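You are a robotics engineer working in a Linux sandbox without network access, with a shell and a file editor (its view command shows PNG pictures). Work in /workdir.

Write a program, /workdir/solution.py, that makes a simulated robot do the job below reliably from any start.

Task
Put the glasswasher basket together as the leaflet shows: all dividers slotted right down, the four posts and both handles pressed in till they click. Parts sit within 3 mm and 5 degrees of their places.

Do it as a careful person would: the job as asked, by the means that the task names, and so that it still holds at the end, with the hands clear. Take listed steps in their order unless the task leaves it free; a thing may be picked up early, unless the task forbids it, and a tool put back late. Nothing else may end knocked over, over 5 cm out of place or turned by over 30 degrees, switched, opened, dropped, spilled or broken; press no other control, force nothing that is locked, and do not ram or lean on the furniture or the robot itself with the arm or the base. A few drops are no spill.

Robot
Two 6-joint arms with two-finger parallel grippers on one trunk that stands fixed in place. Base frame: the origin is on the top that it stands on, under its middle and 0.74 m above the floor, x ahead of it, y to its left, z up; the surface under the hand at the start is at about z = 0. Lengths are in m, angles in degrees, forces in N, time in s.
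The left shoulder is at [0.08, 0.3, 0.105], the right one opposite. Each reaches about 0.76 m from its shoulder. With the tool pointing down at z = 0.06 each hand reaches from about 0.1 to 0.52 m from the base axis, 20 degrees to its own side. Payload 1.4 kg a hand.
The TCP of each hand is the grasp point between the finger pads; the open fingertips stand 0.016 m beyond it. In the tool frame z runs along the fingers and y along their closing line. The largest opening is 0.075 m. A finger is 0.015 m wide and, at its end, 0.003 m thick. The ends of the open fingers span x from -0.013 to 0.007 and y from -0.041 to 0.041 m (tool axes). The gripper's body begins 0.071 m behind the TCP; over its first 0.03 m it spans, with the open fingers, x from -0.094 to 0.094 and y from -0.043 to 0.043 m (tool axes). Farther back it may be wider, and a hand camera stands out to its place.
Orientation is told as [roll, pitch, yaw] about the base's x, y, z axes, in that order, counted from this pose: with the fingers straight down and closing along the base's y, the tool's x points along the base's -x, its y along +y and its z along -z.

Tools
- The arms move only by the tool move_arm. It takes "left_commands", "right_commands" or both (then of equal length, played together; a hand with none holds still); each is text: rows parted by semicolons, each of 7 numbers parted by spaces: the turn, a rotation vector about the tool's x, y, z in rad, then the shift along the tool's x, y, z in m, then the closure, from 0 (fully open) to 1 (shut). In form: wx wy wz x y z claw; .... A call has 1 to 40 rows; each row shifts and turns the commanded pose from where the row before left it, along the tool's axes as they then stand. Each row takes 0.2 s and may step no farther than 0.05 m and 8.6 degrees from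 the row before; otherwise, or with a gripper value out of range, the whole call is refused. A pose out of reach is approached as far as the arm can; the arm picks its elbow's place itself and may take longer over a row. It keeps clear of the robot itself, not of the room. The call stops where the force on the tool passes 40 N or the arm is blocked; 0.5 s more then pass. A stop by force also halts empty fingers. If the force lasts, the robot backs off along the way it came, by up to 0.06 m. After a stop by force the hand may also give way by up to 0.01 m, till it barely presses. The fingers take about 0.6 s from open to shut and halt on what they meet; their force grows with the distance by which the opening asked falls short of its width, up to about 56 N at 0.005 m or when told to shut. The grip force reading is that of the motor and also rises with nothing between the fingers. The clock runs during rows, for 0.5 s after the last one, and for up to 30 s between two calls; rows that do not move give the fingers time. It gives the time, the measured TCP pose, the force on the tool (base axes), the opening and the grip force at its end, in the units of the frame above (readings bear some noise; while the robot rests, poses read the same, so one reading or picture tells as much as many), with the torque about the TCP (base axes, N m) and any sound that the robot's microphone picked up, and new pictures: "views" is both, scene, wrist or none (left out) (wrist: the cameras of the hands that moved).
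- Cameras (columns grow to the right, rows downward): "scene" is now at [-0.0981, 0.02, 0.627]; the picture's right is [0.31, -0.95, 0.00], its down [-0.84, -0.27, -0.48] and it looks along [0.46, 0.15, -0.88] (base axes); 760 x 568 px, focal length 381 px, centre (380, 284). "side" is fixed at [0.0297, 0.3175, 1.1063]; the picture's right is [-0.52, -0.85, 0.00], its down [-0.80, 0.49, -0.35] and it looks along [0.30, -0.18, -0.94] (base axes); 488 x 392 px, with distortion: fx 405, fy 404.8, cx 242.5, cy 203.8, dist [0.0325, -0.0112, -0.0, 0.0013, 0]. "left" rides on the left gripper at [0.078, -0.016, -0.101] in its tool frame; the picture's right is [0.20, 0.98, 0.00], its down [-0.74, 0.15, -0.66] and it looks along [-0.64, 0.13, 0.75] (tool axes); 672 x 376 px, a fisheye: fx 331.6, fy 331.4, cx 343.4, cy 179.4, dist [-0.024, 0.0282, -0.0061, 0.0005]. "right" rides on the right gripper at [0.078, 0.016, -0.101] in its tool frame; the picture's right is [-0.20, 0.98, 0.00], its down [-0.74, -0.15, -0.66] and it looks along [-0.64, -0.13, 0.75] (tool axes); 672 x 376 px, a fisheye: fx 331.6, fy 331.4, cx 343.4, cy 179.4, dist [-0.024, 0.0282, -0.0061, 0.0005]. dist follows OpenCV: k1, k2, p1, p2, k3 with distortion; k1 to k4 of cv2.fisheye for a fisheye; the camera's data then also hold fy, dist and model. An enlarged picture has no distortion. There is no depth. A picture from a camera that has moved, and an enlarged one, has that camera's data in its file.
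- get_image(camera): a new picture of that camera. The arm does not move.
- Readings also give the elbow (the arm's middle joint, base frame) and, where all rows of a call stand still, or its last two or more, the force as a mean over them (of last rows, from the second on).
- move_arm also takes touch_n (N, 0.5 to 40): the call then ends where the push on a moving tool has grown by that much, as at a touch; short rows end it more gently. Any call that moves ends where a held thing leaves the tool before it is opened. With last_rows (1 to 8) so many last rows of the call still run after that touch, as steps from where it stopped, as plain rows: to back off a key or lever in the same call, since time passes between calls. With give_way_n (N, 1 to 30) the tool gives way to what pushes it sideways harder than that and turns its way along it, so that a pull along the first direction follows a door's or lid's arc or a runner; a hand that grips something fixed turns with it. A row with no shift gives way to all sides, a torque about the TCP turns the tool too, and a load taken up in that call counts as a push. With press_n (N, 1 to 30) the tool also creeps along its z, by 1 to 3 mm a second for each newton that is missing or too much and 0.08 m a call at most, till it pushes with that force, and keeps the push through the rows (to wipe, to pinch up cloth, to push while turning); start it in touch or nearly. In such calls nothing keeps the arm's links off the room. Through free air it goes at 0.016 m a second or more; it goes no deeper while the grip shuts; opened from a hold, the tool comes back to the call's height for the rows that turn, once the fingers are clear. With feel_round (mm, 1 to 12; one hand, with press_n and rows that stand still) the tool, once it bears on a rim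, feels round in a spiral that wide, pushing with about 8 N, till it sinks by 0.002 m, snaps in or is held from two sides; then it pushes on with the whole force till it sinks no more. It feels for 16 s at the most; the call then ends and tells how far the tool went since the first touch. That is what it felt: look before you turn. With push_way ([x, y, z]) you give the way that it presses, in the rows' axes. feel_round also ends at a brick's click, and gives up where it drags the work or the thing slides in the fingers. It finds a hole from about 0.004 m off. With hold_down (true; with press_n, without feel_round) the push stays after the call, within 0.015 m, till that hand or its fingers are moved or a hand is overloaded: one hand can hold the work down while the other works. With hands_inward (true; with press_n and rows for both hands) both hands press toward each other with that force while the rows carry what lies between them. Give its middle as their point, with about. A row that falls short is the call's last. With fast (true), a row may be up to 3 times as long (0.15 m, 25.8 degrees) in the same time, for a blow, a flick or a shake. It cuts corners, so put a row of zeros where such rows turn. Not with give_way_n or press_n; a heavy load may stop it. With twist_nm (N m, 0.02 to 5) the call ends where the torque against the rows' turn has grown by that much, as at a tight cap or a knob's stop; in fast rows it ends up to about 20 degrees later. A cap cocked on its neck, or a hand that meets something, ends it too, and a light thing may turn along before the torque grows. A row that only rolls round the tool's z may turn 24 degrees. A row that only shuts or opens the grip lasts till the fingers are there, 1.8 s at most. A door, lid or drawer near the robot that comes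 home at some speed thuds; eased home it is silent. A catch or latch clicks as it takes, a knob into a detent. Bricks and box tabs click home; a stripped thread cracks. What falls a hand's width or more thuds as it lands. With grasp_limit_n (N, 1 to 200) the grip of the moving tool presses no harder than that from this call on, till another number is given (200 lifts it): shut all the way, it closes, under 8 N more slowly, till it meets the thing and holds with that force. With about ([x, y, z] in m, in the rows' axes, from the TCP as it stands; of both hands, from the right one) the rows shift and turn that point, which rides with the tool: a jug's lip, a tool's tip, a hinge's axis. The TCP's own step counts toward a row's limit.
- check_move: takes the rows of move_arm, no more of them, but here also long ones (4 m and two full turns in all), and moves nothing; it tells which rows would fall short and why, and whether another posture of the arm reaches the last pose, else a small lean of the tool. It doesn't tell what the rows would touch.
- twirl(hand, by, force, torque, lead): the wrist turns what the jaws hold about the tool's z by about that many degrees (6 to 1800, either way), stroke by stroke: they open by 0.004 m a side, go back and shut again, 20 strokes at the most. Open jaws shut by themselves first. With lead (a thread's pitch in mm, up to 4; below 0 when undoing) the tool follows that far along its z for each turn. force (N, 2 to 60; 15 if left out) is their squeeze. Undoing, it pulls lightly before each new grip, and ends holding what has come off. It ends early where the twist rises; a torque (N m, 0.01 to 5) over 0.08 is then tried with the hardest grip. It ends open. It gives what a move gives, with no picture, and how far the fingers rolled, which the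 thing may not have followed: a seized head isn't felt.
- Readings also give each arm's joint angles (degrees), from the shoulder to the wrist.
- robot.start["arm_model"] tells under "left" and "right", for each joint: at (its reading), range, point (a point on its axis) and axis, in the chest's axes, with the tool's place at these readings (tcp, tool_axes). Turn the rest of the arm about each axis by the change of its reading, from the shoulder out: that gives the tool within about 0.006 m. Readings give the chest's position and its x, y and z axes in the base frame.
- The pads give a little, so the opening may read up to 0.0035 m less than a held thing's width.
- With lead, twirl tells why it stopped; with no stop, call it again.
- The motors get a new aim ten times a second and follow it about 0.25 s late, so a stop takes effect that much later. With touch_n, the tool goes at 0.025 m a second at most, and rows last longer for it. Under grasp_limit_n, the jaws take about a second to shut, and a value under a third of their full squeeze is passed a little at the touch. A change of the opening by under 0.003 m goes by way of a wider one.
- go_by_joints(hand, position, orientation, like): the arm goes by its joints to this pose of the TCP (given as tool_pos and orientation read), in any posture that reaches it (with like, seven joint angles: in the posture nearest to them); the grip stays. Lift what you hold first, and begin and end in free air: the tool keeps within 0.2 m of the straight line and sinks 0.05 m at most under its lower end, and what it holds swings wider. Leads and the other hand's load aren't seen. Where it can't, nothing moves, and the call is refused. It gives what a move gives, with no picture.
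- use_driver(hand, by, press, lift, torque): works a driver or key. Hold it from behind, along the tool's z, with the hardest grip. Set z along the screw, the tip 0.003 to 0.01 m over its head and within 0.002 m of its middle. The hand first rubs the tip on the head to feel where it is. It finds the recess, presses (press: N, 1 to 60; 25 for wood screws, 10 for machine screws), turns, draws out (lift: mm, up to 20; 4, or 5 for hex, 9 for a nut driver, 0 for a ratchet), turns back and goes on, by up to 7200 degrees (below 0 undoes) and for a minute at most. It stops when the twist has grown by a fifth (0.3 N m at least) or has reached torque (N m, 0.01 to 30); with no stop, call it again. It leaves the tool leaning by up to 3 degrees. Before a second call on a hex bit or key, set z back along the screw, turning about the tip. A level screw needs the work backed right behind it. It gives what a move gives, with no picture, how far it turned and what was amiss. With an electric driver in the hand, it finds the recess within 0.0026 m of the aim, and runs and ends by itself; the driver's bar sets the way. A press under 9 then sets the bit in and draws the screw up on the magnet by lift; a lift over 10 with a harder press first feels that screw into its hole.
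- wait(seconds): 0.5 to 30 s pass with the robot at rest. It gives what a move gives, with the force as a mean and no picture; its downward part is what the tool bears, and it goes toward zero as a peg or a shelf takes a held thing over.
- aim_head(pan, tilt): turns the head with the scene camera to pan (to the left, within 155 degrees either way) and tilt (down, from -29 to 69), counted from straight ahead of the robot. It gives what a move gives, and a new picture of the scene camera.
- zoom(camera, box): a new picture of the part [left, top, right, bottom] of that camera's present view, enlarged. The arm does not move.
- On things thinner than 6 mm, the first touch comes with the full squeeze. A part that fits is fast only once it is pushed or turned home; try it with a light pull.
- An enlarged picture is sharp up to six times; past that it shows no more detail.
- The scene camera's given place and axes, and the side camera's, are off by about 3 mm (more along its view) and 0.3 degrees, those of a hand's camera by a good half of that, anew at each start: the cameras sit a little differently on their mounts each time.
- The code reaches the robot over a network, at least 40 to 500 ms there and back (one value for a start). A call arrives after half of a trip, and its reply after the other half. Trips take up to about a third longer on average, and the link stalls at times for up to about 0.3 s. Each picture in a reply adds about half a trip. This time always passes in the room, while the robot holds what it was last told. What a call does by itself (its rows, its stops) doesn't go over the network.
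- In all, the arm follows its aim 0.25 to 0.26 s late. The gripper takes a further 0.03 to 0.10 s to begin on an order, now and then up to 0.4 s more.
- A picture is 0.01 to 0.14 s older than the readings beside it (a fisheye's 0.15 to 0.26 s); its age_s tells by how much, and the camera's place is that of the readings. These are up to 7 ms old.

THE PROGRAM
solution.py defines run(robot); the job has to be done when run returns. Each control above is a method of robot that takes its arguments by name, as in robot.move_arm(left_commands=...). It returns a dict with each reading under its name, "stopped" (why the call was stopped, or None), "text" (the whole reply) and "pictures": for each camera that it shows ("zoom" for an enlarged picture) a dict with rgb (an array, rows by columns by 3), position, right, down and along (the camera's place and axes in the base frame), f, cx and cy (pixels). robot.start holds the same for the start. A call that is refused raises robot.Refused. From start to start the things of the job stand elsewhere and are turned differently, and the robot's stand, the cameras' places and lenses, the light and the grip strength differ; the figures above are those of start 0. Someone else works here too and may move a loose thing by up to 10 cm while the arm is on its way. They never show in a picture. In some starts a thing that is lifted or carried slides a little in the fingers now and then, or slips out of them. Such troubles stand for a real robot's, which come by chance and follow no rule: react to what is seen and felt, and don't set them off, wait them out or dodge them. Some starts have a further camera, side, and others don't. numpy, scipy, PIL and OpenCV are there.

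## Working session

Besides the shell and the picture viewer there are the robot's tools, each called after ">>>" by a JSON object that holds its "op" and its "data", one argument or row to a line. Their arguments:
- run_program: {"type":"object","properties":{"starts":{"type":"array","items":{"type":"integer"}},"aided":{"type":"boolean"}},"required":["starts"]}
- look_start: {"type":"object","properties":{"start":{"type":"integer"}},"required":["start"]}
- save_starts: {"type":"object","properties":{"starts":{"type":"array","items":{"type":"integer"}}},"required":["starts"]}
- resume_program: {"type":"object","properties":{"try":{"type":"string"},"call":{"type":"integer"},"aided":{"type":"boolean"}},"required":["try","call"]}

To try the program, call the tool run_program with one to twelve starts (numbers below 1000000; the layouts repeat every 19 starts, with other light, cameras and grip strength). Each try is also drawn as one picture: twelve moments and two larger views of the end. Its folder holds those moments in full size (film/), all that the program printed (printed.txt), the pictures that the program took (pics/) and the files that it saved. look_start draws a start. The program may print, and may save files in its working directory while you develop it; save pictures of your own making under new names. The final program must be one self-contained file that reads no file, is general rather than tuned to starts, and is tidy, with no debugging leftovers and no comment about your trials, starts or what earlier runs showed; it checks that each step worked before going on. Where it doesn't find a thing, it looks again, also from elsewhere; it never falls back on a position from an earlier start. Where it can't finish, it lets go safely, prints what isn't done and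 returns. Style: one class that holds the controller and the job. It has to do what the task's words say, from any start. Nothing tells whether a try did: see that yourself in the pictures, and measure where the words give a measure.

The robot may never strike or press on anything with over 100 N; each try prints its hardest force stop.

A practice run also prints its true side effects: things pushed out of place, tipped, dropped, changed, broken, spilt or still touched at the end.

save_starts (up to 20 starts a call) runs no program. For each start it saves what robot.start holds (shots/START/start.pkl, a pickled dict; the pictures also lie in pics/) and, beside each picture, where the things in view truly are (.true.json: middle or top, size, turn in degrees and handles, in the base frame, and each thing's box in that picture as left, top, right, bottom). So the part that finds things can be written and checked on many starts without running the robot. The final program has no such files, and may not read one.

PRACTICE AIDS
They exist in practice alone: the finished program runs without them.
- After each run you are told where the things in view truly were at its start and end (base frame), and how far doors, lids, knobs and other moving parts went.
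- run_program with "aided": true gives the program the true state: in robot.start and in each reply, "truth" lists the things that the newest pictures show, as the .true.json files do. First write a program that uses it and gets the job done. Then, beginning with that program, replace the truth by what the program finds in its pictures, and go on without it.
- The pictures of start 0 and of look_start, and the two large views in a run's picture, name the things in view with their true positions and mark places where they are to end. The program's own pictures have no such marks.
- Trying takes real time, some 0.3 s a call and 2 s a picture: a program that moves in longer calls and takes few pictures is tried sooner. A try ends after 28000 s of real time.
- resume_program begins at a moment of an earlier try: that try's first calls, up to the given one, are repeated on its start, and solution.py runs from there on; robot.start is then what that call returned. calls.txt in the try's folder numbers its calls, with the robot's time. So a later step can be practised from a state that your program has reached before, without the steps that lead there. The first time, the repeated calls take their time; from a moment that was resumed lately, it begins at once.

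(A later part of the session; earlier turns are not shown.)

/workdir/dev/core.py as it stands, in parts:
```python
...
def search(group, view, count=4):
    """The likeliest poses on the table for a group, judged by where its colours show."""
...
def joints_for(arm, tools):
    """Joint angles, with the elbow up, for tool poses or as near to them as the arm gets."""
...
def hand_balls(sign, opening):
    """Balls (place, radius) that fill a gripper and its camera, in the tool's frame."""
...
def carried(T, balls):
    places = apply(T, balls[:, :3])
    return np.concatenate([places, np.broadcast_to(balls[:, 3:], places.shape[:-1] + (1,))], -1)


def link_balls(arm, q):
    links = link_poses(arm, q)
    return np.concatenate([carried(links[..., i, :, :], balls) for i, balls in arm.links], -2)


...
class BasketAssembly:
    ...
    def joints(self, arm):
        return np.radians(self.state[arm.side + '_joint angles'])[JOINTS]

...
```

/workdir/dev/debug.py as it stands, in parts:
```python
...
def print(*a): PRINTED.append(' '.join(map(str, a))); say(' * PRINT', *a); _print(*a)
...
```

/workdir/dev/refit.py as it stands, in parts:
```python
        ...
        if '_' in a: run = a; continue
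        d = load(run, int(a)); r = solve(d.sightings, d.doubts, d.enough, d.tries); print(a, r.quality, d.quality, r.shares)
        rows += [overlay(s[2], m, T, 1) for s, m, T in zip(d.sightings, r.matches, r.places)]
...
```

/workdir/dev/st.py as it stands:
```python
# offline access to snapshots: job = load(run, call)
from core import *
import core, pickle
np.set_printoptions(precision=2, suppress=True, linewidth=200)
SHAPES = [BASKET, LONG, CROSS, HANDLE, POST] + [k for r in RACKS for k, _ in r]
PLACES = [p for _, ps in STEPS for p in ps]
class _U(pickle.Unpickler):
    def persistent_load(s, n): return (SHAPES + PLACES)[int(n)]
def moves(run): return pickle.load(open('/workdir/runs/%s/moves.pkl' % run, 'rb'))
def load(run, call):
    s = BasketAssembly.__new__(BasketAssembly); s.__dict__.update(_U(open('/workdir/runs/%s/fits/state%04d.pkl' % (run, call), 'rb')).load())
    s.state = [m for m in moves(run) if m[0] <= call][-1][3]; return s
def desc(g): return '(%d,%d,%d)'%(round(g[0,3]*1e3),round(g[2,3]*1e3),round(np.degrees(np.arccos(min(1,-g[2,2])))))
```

```bash
cd /workdir && n=$(grep -n "^install #288" runs/024_start166570/log.txt | head -1 | cut -d: -f1); sed -n "$((n+3)),+52p" runs/024_start166570/log.txt | grep -v "fit .* basket" | cut -c1-230
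```

```text
enter #290 left [-177.    0.   56.]
   fit 124 handle q=0.80 [0.89 0.7  0.81] [125, 83, 414] [-0.7  1.2  3.6  5.8  2.1  6. ] [ 0.1  0.  -0.1  3.6  1.6  3.2] cpu 0.08
  hand [-0.76  2.64 -1.7 ] [  6.66   7.33 -11.51]
  #293 l t=476 n=11 p [171.4  71.7 152.6] lag [-0.68 -1.07  3.46] [-1.59  0.03 -0.05] F [-2.0, -1.7, 2.3] w 0.0132 q [ 78. -53. 150.  19. 114.  12.]  
   fit 126 handle q=0.83 [0.9  0.79 0.8 ] [129, 84, 372] [ 0.1  0.1  0.4  0.3 -1.2  0.7] [-0.4  0.1 -0.1  3.4  2.5  2.7] cpu 0.09
  hand [-0.88  2.7  -2.08] [  6.05   6.21 -12.08]
 * align [[-2.0, 1.7, 21.7], [-2.0, 1.4, 19.0]] lean 1.6
  #296 l t=480 n=13 p [171.5  70.4 152. ] lag [-1.19 -0.52  3.13] [-1.5  -0.15  0.13] F [0.3, -0.3, 2.0] w 0.0131 q [ 78. -54. 152.  17. 115.  12.]  
   fit 128 handle q=0.82 [0.9  0.74 0.81] [129, 82, 354] [-0.  -0.  -0.  -0.2  0.1  0.2] [-0.3  0.  -0.1  3.4  2.4  2.7] cpu 0.08
  hand [-0.87  2.68 -2.03] [  6.3    6.13 -11.99]
 * align [[1.0, 0.1, 21.5], [1.0, 0.3, 21.6]] lean 0.1
  #299 l t=484 n=11 p [169.3  70.8 137.9] lag [ 0.44 -0.44  2.87] [-1.55 -0.12  0.34] F [1.0, -1.5, 2.0] w 0.0131 q [ 79. -54. 155.  15. 115.  13.]  
   fit 130 handle q=0.80 [0.98 0.66 0.76] [90, 53, 296] [-0.3  0.   0.1 -0.   1.3  1.3] [-0.6 -0.1 -0.2  2.4  2.4  2.6] cpu 0.09
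  hand [-0.61  2.73 -2.12] [  8.09   5.99 -12.53]
 * align [[-0.6, -0.0, 7.1], [-0.6, -0.0, 7.3]] lean 0.1
press_home #301 left [-177.    0.   56.]
  #302 l t=486 n=3 p [169.5  70.2 132.1] lag [0.29 0.17 1.5 ] [-1.46 -0.08  0.23] F [0.0, 0.1, 1.5] w 0.0131 q [ 79. -54. 156.  13. 115.  13.]  
  #303 l t=488 n=6 p [168.5  71.1 128.9] lag [ -2.06   8.88 -16.07] [ 3.47  0.89 -0.2 ] F [0.6, -2.1, 4.6] w 0.0131 q [ 79. -55. 157.  13. 115.  13.]  
  #304 l t=490 n=6 p [168.3  71.8 126.8] lag [ -5.6   19.31 -33.72] [ 8.2   1.81 -0.42] F [-2.4, -0.8, 4.2] w 0.0131 q [ 78. -55. 157.  13. 115.  13.]  
  #305 l t=490 n=6 p [168.3  71.8 126.7] lag [ -9.63  31.88 -52.22] [13.    3.14 -0.96] F [-2.5, -1.5, 4.2] w 0.0131 q [ 78. -55. 157.  13. 115.  13.]  ["left hand out of reach, approached as far as the arm can: row 1 (row 1: the 
 * PRINT Trying again: the left arm fell short
recover #305
  #306 l t=491 n=1 p [168.3  71.8 126.7] lag [0. 0. 0.] [-0. -0. -0.] F [-1.6, -1.5, 2.9] w 0.0131 q [ 78. -55. 157.  13. 115.  13.]  
lift #306 left
  #307 l t=493 n=4 p [166.9  76.6 128.6] lag [ 1.44 -4.79 28.1 ] [-4.38 -1.36  0.21] F [0.7, -0.1, -5.2] w 0.0132 q [ 78. -52. 153.  19. 114.  13.]  ['heard: snap']
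  #308 l t=495 n=2 p [165.   79.2 130.6] lag [ 3.34 -7.39 34.46] [-5.68 -2.3  -0.05] F [4.4, 0.8, -6.6] w 0.0133 q [ 78. -52. 151.  22. 114.  14.]  
park #308 left
get_in_step #308 left
  #310 l t=500 n=17 p [284.4 299.8 296.3] lag [13.55 15.4  83.47] [  9.4  -18.63   1.23] F [1.8, 0.3, -12.0] w 0.0157 q [-10. -46. 113.  50.  78.   6.]  
park #310 right
find_basket #311
```

```bash
cd /workdir && for s in 18227 271771; do grep -B3 "PRINT Try" runs/024_start$s/log.txt | cut -c1-200; done; python3 - <<'E'
import glob,re,numpy as np
Q=[];N=[]
for f in glob.glob('/workdir/runs/024*/log.txt'):
    L=open(f).readlines()
    for i,l in enumerate(L):
        if l.startswith('install'):
            a=next(x for x in L[i:] if re.match(r'   fit \d+ basket',x)); Q.append((float(re.search(r'q=(\S+)',a)[1]),f[22:-8],int(a.split()[1]),re.search(r'\] \[(\d+)\]',a)[1]))
        m=re.match(r'   fit (\d+) .*q=.*\[.* (\S+) *\] \[.*, .*, ',l)
        if m and 'basket' in L[i-1]: N.append((round((float(m[2])+float(re.search(r'q=(\S+)',L[i-1])[1]))/2,2),f[22:-8],int(m[1])))
print(sorted(Q)[:12]); print(sorted(N)[:12])
E
cd dev; cat > t6.py <<'E'
from st import *
run='024_start166570'
M=moves(run); job=load(run,92)
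for n,h,want,st in M:
    if 94<=n<=98 or 301<=n<=305:
        job.state=st; arm=job.arms[0]; q=joints_for(arm,want)
        hand=carried(want,hand_balls(1,.028)); L=link_balls(arm,q); o=job.arms[1]; ob=np.vstack([o.foot,link_balls(o,job.joints(o)),arm.foot,L[:7]])
        g=lambda a,b:np.linalg.norm(a[:,None,:3]-b[None,:,:3],axis=2)-a[:,None,3]-b[None,:,3]
        G=g(hand,ob); i,j=np.unravel_index(G.argmin(),G.shape); G2=g(L[7:],ob[:20]); i2,j2=np.unravel_index(G2.argmin(),G2.shape)
        print(n,'REF' if 'out of reach' in st['text'] else '   ',(want[:3,3]*1e3).round(),'hand %.0f'%(G.min()*1e3),(hand_balls(1,.028)[i]*1e3).round(),j,'link-other %.0f'%(G2.min()*1e3),i2+7,j2)
E
OMP_NUM_THREADS=1 python3 t6.py
```

```text
enter #230 left [-177.    0.   56.]
   fit 105 basket q=0.69 [0.69] [220] [-0.1  0.1 -0.1 -0.  -0.2 -0. ] cpu 0.06
   fit 106 handle q=0.52 [0.67 0.55 0.41] [27, 110, 186] [ 1.  -0.2  4.8 -7.3  4.5  1.6] [ 0.3 -0.6  0.1  0.8  0.6  1.6] cpu 0.63
 * PRINT Trying again: the handle and the basket are not seen as they should be
install #241 left 
  #242 l t=495 n=30 p [ 263.  -182.   168.1] lag [  1.   -15.49   4.09] [-0.29 -0.55 -0.01] F [0.5, -0.4, 0.6] w 0.0131 q [ 78.  55.  21.  83. 138.  60.]  
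   fit 108 basket q=0.53 [0.53] [517] [-0.1 -0.1 -0.   0.1  0.  -0. ] cpu 0.43
 * PRINT Trying again: the basket is not where it was
--
install #247 left 
  #248 l t=514 n=25 p [ 262.  -181.9  170.3] lag [  2.09 -15.6    1.76] [ 0.23 -0.74 -0.07] F [0.0, 0.2, 0.5] w 0.0131 q [ 78.  55.  21.  84. 138.  60.]  
   fit 110 basket q=0.52 [0.52] [511] [-0.  -0.1 -0.   0.1  0.  -0.1] cpu 0.42
 * PRINT Trying again: the basket is not where it was
[(0.52, 't271771', 110, '511'), (0.53, 't271771', 108, '517'), (0.62, 't271771', 112, '546'), (0.66, 't716551', 123, '658'), (0.66, 't8520', 119, '656'), (0.67, 't912347', 104, '519'), (0.7, 't349922', 144, '543'), (0.7, 't716551', 177, '733'), (0.7, 't8520', 159, '624'), (0.71, 't18227', 104, '553'), (0.71, 't18227', 108, '538'), (0.71, 't349922', 104, '906')]
[(0.55, 't18227', 106), (0.57, 't716551', 183), (0.58, 't716551', 187), (0.58, 't716551', 191), (0.59, 't716551', 181), (0.61, 't716551', 189), (0.62, 't18227', 110), (0.63, 't271771', 120), (0.64, 't716551', 185), (0.66, 't271771', 116), (0.66, 't716551', 179), (0.66, 't8520', 153)]
94     [ 134. -229.  106.] hand 10 [-18. -21. -17.   7.] 3 link-other 52 15 11
96     [ 127. -236.   95.] hand -3 [-18. -21. -17.   7.] 3 link-other 50 14 6
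98 REF [ 136. -248.   69.] hand -13 [-34. -27. -46.  13.] 3 link-other 40 14 6
302     [170.  70. 134.] hand 24 [  86.  -16. -111.   18.] 18 link-other 115 13 18
303     [166.  80. 113.] hand 7 [  86.  -16. -111.   18.] 18 link-other 105 13 18
304     [163.  91.  93.] hand -10 [  86.  -16. -111.   18.] 18 link-other 95 13 18
305 REF [159. 104.  74.] hand -27 [  86.  -16. -111.   18.] 18 link-other 86 13 18
```

```bash
cd /workdir/dev && sed -i 's/d.enough, d.tries)/d.enough, d.tries, d.start)/' refit.py && OMP_NUM_THREADS=1 python3 refit.py 024_start271771 108 024_start18227 106 024_start716551 182 123
```

```text
108 0.5261121856866537 0.5261121856866537 [0.53]
106 0.5214399578915707 0.5214399578915707 [0.67 0.55 0.41]
182 0.5942492012779552 0.5942492012779552 [0.59]
123 0.6550151975683892 0.6550151975683892 [0.66]
```

View /tmp/m.png

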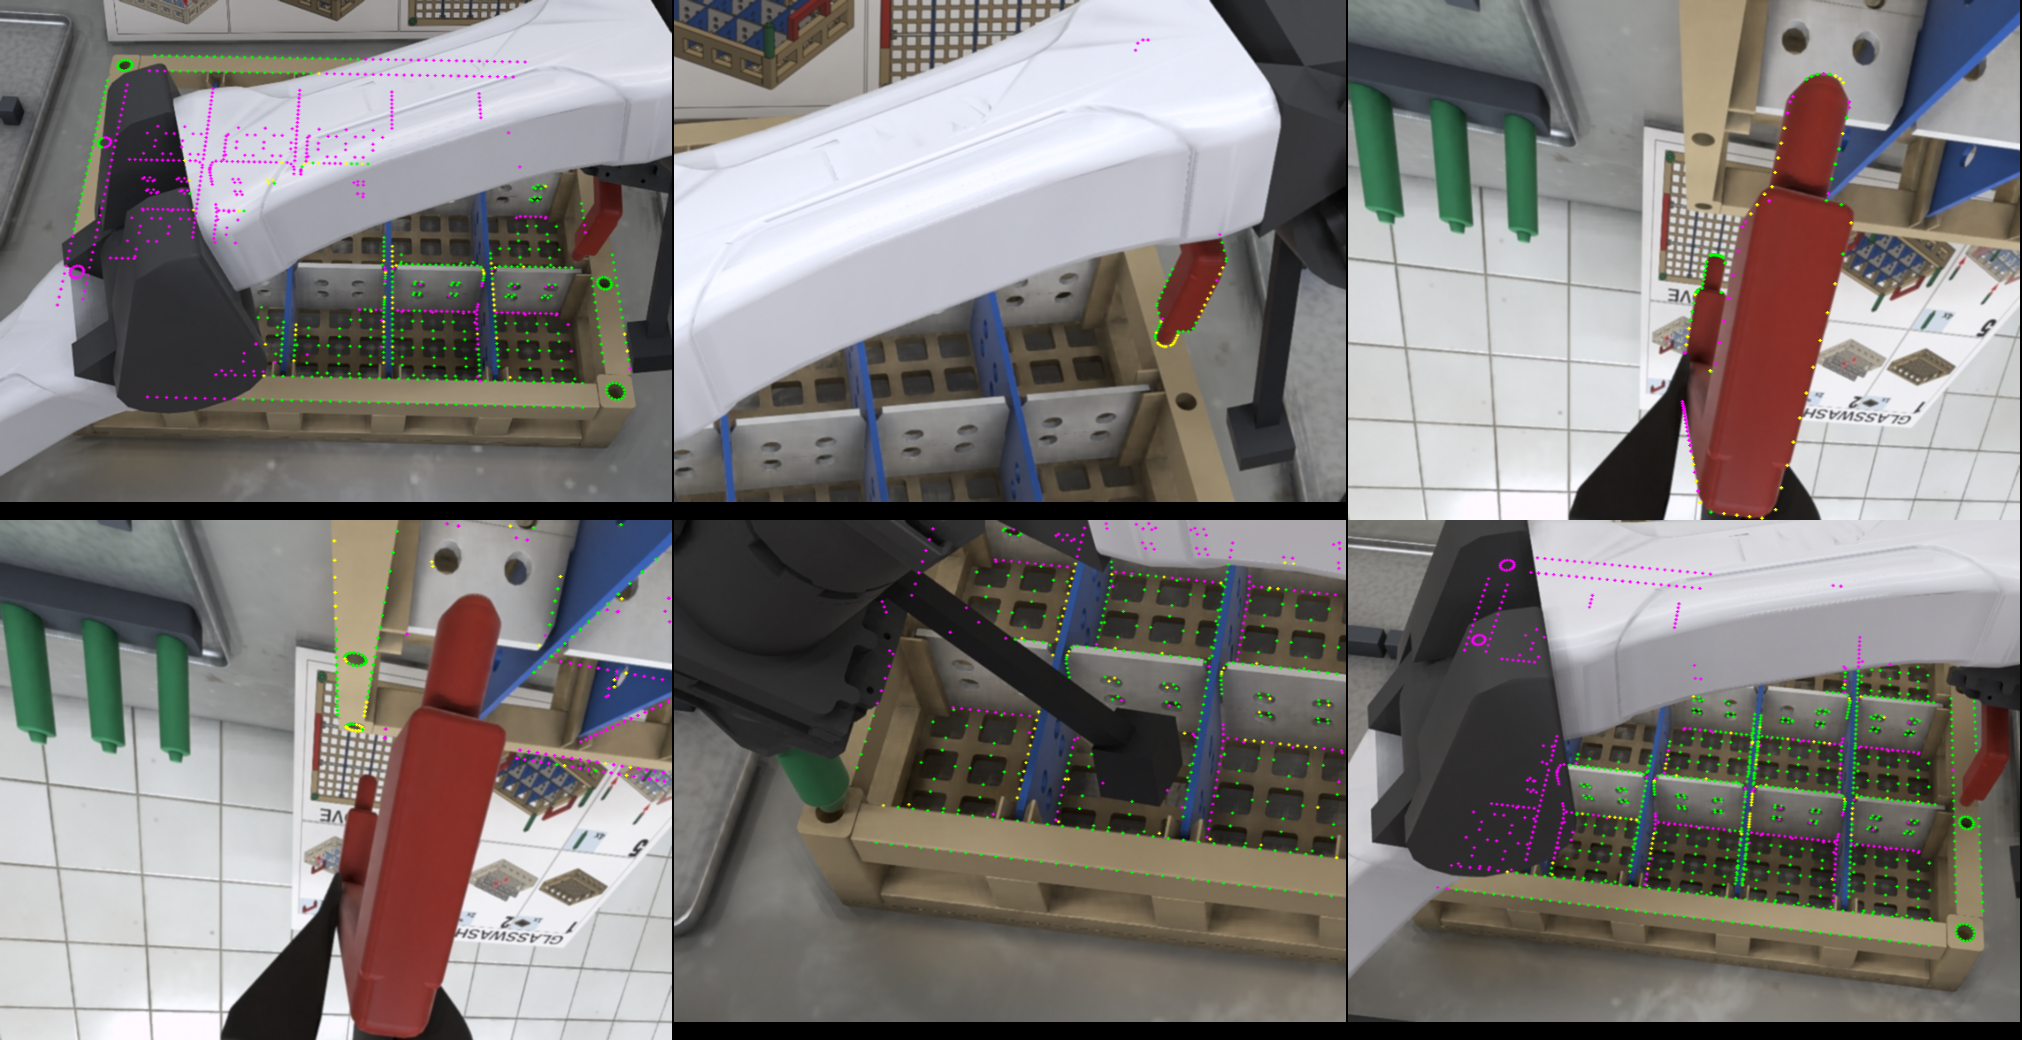

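```bash
cd /workdir; ls; wc -l src/*.py
```

```text
brief.sh
build.sh
dev
mont.py
pics
runs
shots
show.sh
solution.py
src
src_014
src_015
src_016
src_017
src_handover
start0
tmp
   71 src/a_geometry.py
  187 src/b_shapes.py
  286 src/c_vision.py
  145 src/d_arms.py
  441 src/e_job.py
  289 src/f_steps.py
 1419 total
```

```bash
cd /workdir; cat src/a_geometry.py src/b_shapes.py
```

```text
"""Puts the glasswasher basket together: long dividers, cross dividers, handles, posts.

Things are found by their colour and measured by fitting the edges of their known shapes to
pictures.  The same fits tell where each hand truly is, which its readings do not.  A part
that no single arm can both fetch and fit is first stood in a place that both reach.  Poses are 4 x 4
matrices in metres; the drawings of the shapes are in millimetres.
"""
from contextlib import suppress
from functools import reduce
from itertools import product
from types import SimpleNamespace as Record

import cv2
import numpy as np
from scipy.optimize import linear_sum_assignment
from scipy.spatial.transform import Rotation

MM = 1e-3
DEG = np.pi / 180
X, Y, Z = np.eye(3)
SIGNS = (-1, 1)


# ---------------------------------------------------------------- poses

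def unit(v):
    return v / (np.linalg.norm(v, axis=-1, keepdims=True) + 1e-12)


def dot(a, b):
    return (a * b).sum(-1)


def pose(place=(0, 0, 0), turn=(0, 0, 0)):
    """Pose, or array of poses, from a place and a rotation vector."""
    place, turn = np.broadcast_arrays(np.array(place, float), np.array(turn, float))
    T = np.zeros(place.shape[:-1] + (4, 4))
    rotations = Rotation.from_rotvec(turn.reshape(-1, 3).copy()).as_matrix()
    T[..., :3, :3] = rotations.reshape(place.shape + (3,))
    T[..., :3, 3] = place
    T[..., 3, 3] = 1
    return T


def turn_of(T):
    return Rotation.from_matrix(T[..., :3, :3]).as_rotvec()


def frame(place, axes):
    return pose(place, Rotation.from_matrix(np.transpose(axes)).as_rotvec())


def apply(T, points):
    return np.asarray(points) @ np.swapaxes(T[..., :3, :3], -1, -2) + (
        T[:3, 3] if T.ndim == 2 else T[..., None, :3, 3])


def flat(x, y, z=0, yaw=0):
    return pose(np.multiply((x, y, z), MM), yaw * DEG * Z)


def between(A, B, step, angle=6 * DEG):
    """Poses on the straight way from A to B, without A."""
    shift, turn = (inv(A) @ B)[:3, 3], turn_of(inv(A) @ B)
    count = int(max(np.linalg.norm(shift) / step, np.linalg.norm(turn) / angle)) + 1
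    share = np.arange(1, count + 1)[:, None] / count
    return list(A @ pose(share * shift, share * turn))


inv = np.linalg.inv
HAND_DOWN = pose(turn=np.pi * Y)


# ---------------------------------------------------------------- shapes
# An edge sample holds its place, its direction, the normals of the two faces that meet in it
# and the radius by which it is rounded.  A box holds its middle and its half sizes.

def along(corners, step):
    """Places and directions along an anticlockwise outline."""
    corners = np.array(corners, float)
    samples = []
    for a, b in zip(corners, np.roll(corners, -1, 0)):
        count = round(np.linalg.norm(b - a) / step)
        samples += [np.r_[a + (b - a) * (i + .5) / count, unit(b - a)] for i in range(count)]
    return np.array(samples)


def round_hole(x, y, radius, count):
    angle = (np.arange(count) + .5) * 2 * np.pi / count
    cos, sin = np.cos(angle), np.sin(angle)
    return np.c_[x + radius * cos, y + radius * sin, sin, -cos]


def rectangle(x, y, half_x, half_y):
    return [(x + a * half_x, y + b * half_y) for a, b in ((-1, -1), (1, -1), (1, 1), (-1, 1))]


def mirrored(half):
    return half + [(-x, z) for x, z in half[::-1]]


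def plate(outline, holes, half, rounding=0):
    """Edges and inside test of an upright plate."""
    def lifted(flat_vectors):
        return flat_vectors[:, :1] * X + flat_vectors[:, 1:2] * Z

    samples = np.vstack([along(outline, 4)] + [round_hole(*hole, 8) for hole in holes])
    places, ways = lifted(samples), lifted(samples[:, 2:])
    edges = [np.r_[place + side * (half - rounding) * Y - rounding * out, way, out, side * Y, rounding]
             for place, way, out in zip(places, ways, np.cross(Y, ways)) for side in SIGNS]
    corners = lifted(np.array(outline))
    normals = np.cross(Y, unit(np.roll(corners, -1, 0) - corners))
    edges += [np.r_[corner + y * Y - rounding * (a + b), Y, a, b, rounding]
              for corner, a, b in zip(corners, np.roll(normals, 1, 0), normals) if np.cross(b, a)[1] > 0
              for y in np.linspace(-half, half, int(half / 2) + 4)[1:-1]]
    mask = np.zeros((400, 1600), np.uint8)
    cv2.fillPoly(mask, [np.int32(np.array(outline) * 4 + (800, 40))], 1)
    for x, z, radius in holes:
        cv2.circle(mask, (int(x * 4 + 800), int(z * 4 + 40)), int(radius * 4), 0, -1)

    def inside(p):
        column = np.clip(p[..., 0] * 4 + 800.5, 0, 1599).astype(int)
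        row = np.clip(p[..., 2] * 4 + 40.5, 0, 399).astype(int)
        return (mask[row, column] > 0) & (np.abs(p[..., 1]) < half)
    return np.array(edges), inside


def turned(profile, x=0):
    """Edges and inside test of an upright round thing; the profile lists (radius, height)."""
    profile = np.array(profile, float)
    steps = np.diff(profile, axis=0)
    normals = unit(steps[:, ::-1] * (1, -1))
    edges = []
    for cos, sin, *_ in round_hole(0, 0, 1, 24):
        plane = np.array([(cos, sin, 0), Z])
        edges += [np.r_[x * X + corner @ plane, -sin, cos, 0, a @ plane, b @ plane, 0]
                  for corner, a, b in zip(profile[1:], normals, normals[1:])
                  if a[0] * b[1] > a[1] * b[0]]
    for (radius, low), (flare, height) in zip(profile, steps):
        if flare == 0:
            edges += [np.r_[x, 0, z, Z, a, np.cross(Z, a), radius]
                      for z in np.arange(low + 1, low + height, 2) for a in (X, Y, -X, -Y)]

    def inside(p):
        heights = profile[:, 1] + 1e-6 * np.arange(len(profile))
        return np.hypot(p[..., 0] - x, p[..., 1]) < np.interp(p[..., 2], heights, profile[:, 0])
    return np.array(edges), inside


def shape(name, colour, bodies, boxes, spots, **more):
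    """Spots are places on the thing that show its colour."""
    edges = np.vstack([edges for edges, _ in bodies])
    edges[:, [0, 1, 2, 12]] *= MM
    return Record(name=name, colour=colour, edges=edges, boxes=np.array(boxes) * MM,
                  inside=[inside for _, inside in bodies if inside],
                  spots=np.array(spots) * MM, **more)


def part(name, colour, bodies, boxes, spots, thickness, holds, turns, **more):
    """A part with its grips (poses of the hand on it), its symmetries and balls that fill it.
    Its ends are what has to find a channel or a hole, its entry is how far it goes down from
    there, and its play is how many degrees it may turn in the fingers about each axis."""
    grips = [flat(x, 0, z) @ pose(turn=-tilt * DEG * Y) @ HAND_DOWN for x, z, tilt in holds]
    balls = []
    for x, _, z, half_x, half_y, half_z in boxes:
        spread = [np.linspace(-1, 1, int(half / 12) + 2) * max(half - half_y, 0)
                  for half in (half_x, half_z)]
        balls += [(x + a, 0, z + b, half_y) for a, b in product(*spread)]
    return shape(name, colour, bodies, boxes, spots, thickness=thickness * MM,
                 grips=np.array(grips), balls=np.unique(balls, axis=0) * MM,
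                 turns=np.array([flat(0, 0, 0, 360 * i / turns) for i in range(turns)]), **more)


def divider(name, colour, half, slots, slots_up, cells, holds):
    notch = [(-5.5, 0), (-2.4, 7), (-2.4, 30), (2.4, 30), (2.4, 7), (5.5, 0)]
    cuts = [(slot + x, z) for slot in slots for x, z in notch]
    end = [(half - 2.7, 0), (half, 57), (half - 3, 60)]
    outline = end + [(x, 60 - z) for x, z in cuts[::-1]] if slots_up else cuts + end
    holes = [(cell + x, z, 5.5) for cell in cells for x in (-13, 13) for z in (22, 38)]
    spots = [(x, 0, z) for x in np.linspace(6 - half, half - 6, 5) for z in (12, 55)]
    return part(name, colour, [plate(mirrored(outline), holes, 2)], [(0, 0, 30, half, 2, 30)],
                spots, 4, product(holds, [53], range(0, 51, 5)), 2,
                pins=False, ends=np.outer(SIGNS, half * MM * X), entry=66 * MM, play=(.3, 3, .3))


def handle():
    outline = mirrored([(47.1, 52), (47.1, 16), (62.7, 16), (62.7, 66)])
    pin = [(0, 0), (3.2, 0), (4.3, 2), (4.3, 16), (0, 16)]
    bodies = [plate(outline, [], 6.8, 2.4)] + [turned(pin, side * 55) for side in SIGNS]
    boxes = [(0, 0, 59, 63, 7, 7)] + [(side * 55, 0, 33, 8, 7, 33) for side in SIGNS]
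    spots = [(x, 0, z) for x in (-57, 57) for z in (35, 61)] + [(x, 0, 61) for x in (-20, 20)]
    holds = [*product(range(-56, 57, 8), [63], (0, 10, 20, 30, 40, 50, 57, 63)),
             *product((-60, -66), [68], (55, 60, 65, 68))]
    return part('handle', 'red', bodies, boxes, spots, 14, holds, 2,
                pins=True, ends=np.outer(SIGNS, 55 * MM * X), entry=16 * MM, play=(1, 2, .3))


def post():
    profile = [(0, 0), (4, 0), (5.2, 2), (5.2, 16), (9.4, 16), (10, 16.6),
               (10, 84.5), (5, 85), (4, 92), (0, 92)]
    return part('post', 'green', [turned(profile)], [(0, 0, 46, 10, 10, 46)],
                [(0, 0, z) for z in (30, 55, 80)], 20,
                product([0], (46, 61, 76), range(10, 61, 10)), 24,
                pins=True, ends=np.zeros((1, 3)), entry=16 * MM, play=(1, .7, .3))


def rack(half_length, half_width, top, slots=()):
    """A dark bar in a pan, with slots or holes for the parts."""
    ends = [-half_length, *(slot + side * 2.6 for slot in slots for side in SIGNS), half_length]
    boxes = [((a + b) / 2, 0, top / 2 + 2, (b - a) / 2, half_width, top / 2 - 2)
             for a, b in zip(ends[::2], ends[1::2])]
    bodies = [plate(rectangle(x, z, half_x, half_z), [], half_y) for x, _, z, half_x, half_y, half_z in boxes]
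    return shape('rack', 'dark', bodies, boxes, [(x, 0, top) for x in np.linspace(-.9, .9, 4) * half_length])


def basket():
    """The edges of the basket are those of the faces that look up."""
    outer, inner = along(rectangle(0, 0, 185.2, 142.5), 6), along(rectangle(0, 0, 169.1, 126.6), 6)
    rim = np.vstack([outer, inner * (1, 1, -1, -1)])
    rim = rim[(np.abs(rim[:, 0]) < 158) | (np.abs(rim[:, 1]) < 116)]
    sockets = np.vstack([round_hole(a * x, b * y, radius, 16) for a, b in product(SIGNS, SIGNS)
                         for x, y, radius in ((174, 131.5, 5.5), (177, 55, 4.6))])
    floor = np.vstack([along(rectangle((i - 7) * 22.53, (j - 5.5) * 21.08, 7.87, 7.37), 15)
                       for i, j in product(range(15), range(12))]) * (1, 1, -1, -1)
    edges = [(x, y, z, dx, dy, 0, dy, -dx, 0, 0, 0, 1, 0)
             for samples, z in ((rim, 71.7), (sockets, 72), (floor, 6)) for x, y, dx, dy in samples]
    boxes = []
    for side in SIGNS:
        boxes += [(0, side * 134.5, 36, 184.5, 7.5, 35), (side * 177, 0, 36, 7.5, 142, 35)]
        boxes += [(x, side * 122, 38, 7, 5, 32) for x in CROSS_LINES]
        boxes += [(side * 164, y, 38, 5, 7, 32) for y in LONG_LINES]
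    spots = [(x, y, z) for x, y, *_ in along(rectangle(0, 0, 178, 136), 45) for z in (10, 72)]
    return shape('basket', 'beige', [(np.array(edges), None)], boxes, spots)


LONG_LINES, CROSS_LINES = (-42.2, 42.2), (-101.4, -33.8, 33.8, 101.4)
BASKET, HANDLE, POST = basket(), handle(), post()
LONG = divider('long divider', 'white', 167, CROSS_LINES[2:], True, (-134.2, -67.6, 0, 67.6, 134.2),
               (-125, -80, -55, -15, 0, 15, 55, 80, 125))
CROSS = divider('cross divider', 'blue', 123, LONG_LINES[1:], False, (-83.5, 0, 83.5),
                (-85, -65, -18, -9, 0, 9, 18, 65, 85))

# The leaflet's steps, each with the places of its parts in the basket.
STEPS = [(LONG, [flat(0, y, 6) for y in LONG_LINES]),
         (CROSS, [flat(x, 0, 6, 90) for x in CROSS_LINES]),
         (HANDLE, [flat(x, 0, 56, 90) for x in (-177, 177)]),
         (POST, [flat(a * 174, b * 131.5, 56) for a, b in product(SIGNS, SIGNS)])]

# The racks of the two pans, and how they hold the parts.
ROW = (-67.5, -22.5, 22.5, 67.5)
RACKS = [[(rack(160, 12, 22), flat(0, 55))]
         + [(rack(40.5, 7.8, 24, (-25, 25)), flat(x, -40, 0, 90)) for x in (-70, 70)],
         [(rack(85, 13.7, 22), flat(140, 0, 0, 90))]
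         + [(rack(83.3, 8, 23.5, ROW), flat(x, 0, 0, 90)) for x in (-125, 40)]]
STOCKS = [[(LONG, flat(0, y, 4)) for y in (-65, -15)] + [(HANDLE, flat(x, 55, 6)) for x in (-85, 85)],
          [(CROSS, flat(-43, y, 4)) for y in ROW] + [(POST, flat(140, y, 6)) for y in ROW]]
PAN = Record(boxes=np.array([(0, 0, 2, 185, 100, 2)] + [(0, side * 96, 12, 185, 4, 12) for side in SIGNS]
                            + [(side * 181, 0, 12, 4, 100, 12) for side in SIGNS]) * MM)
```

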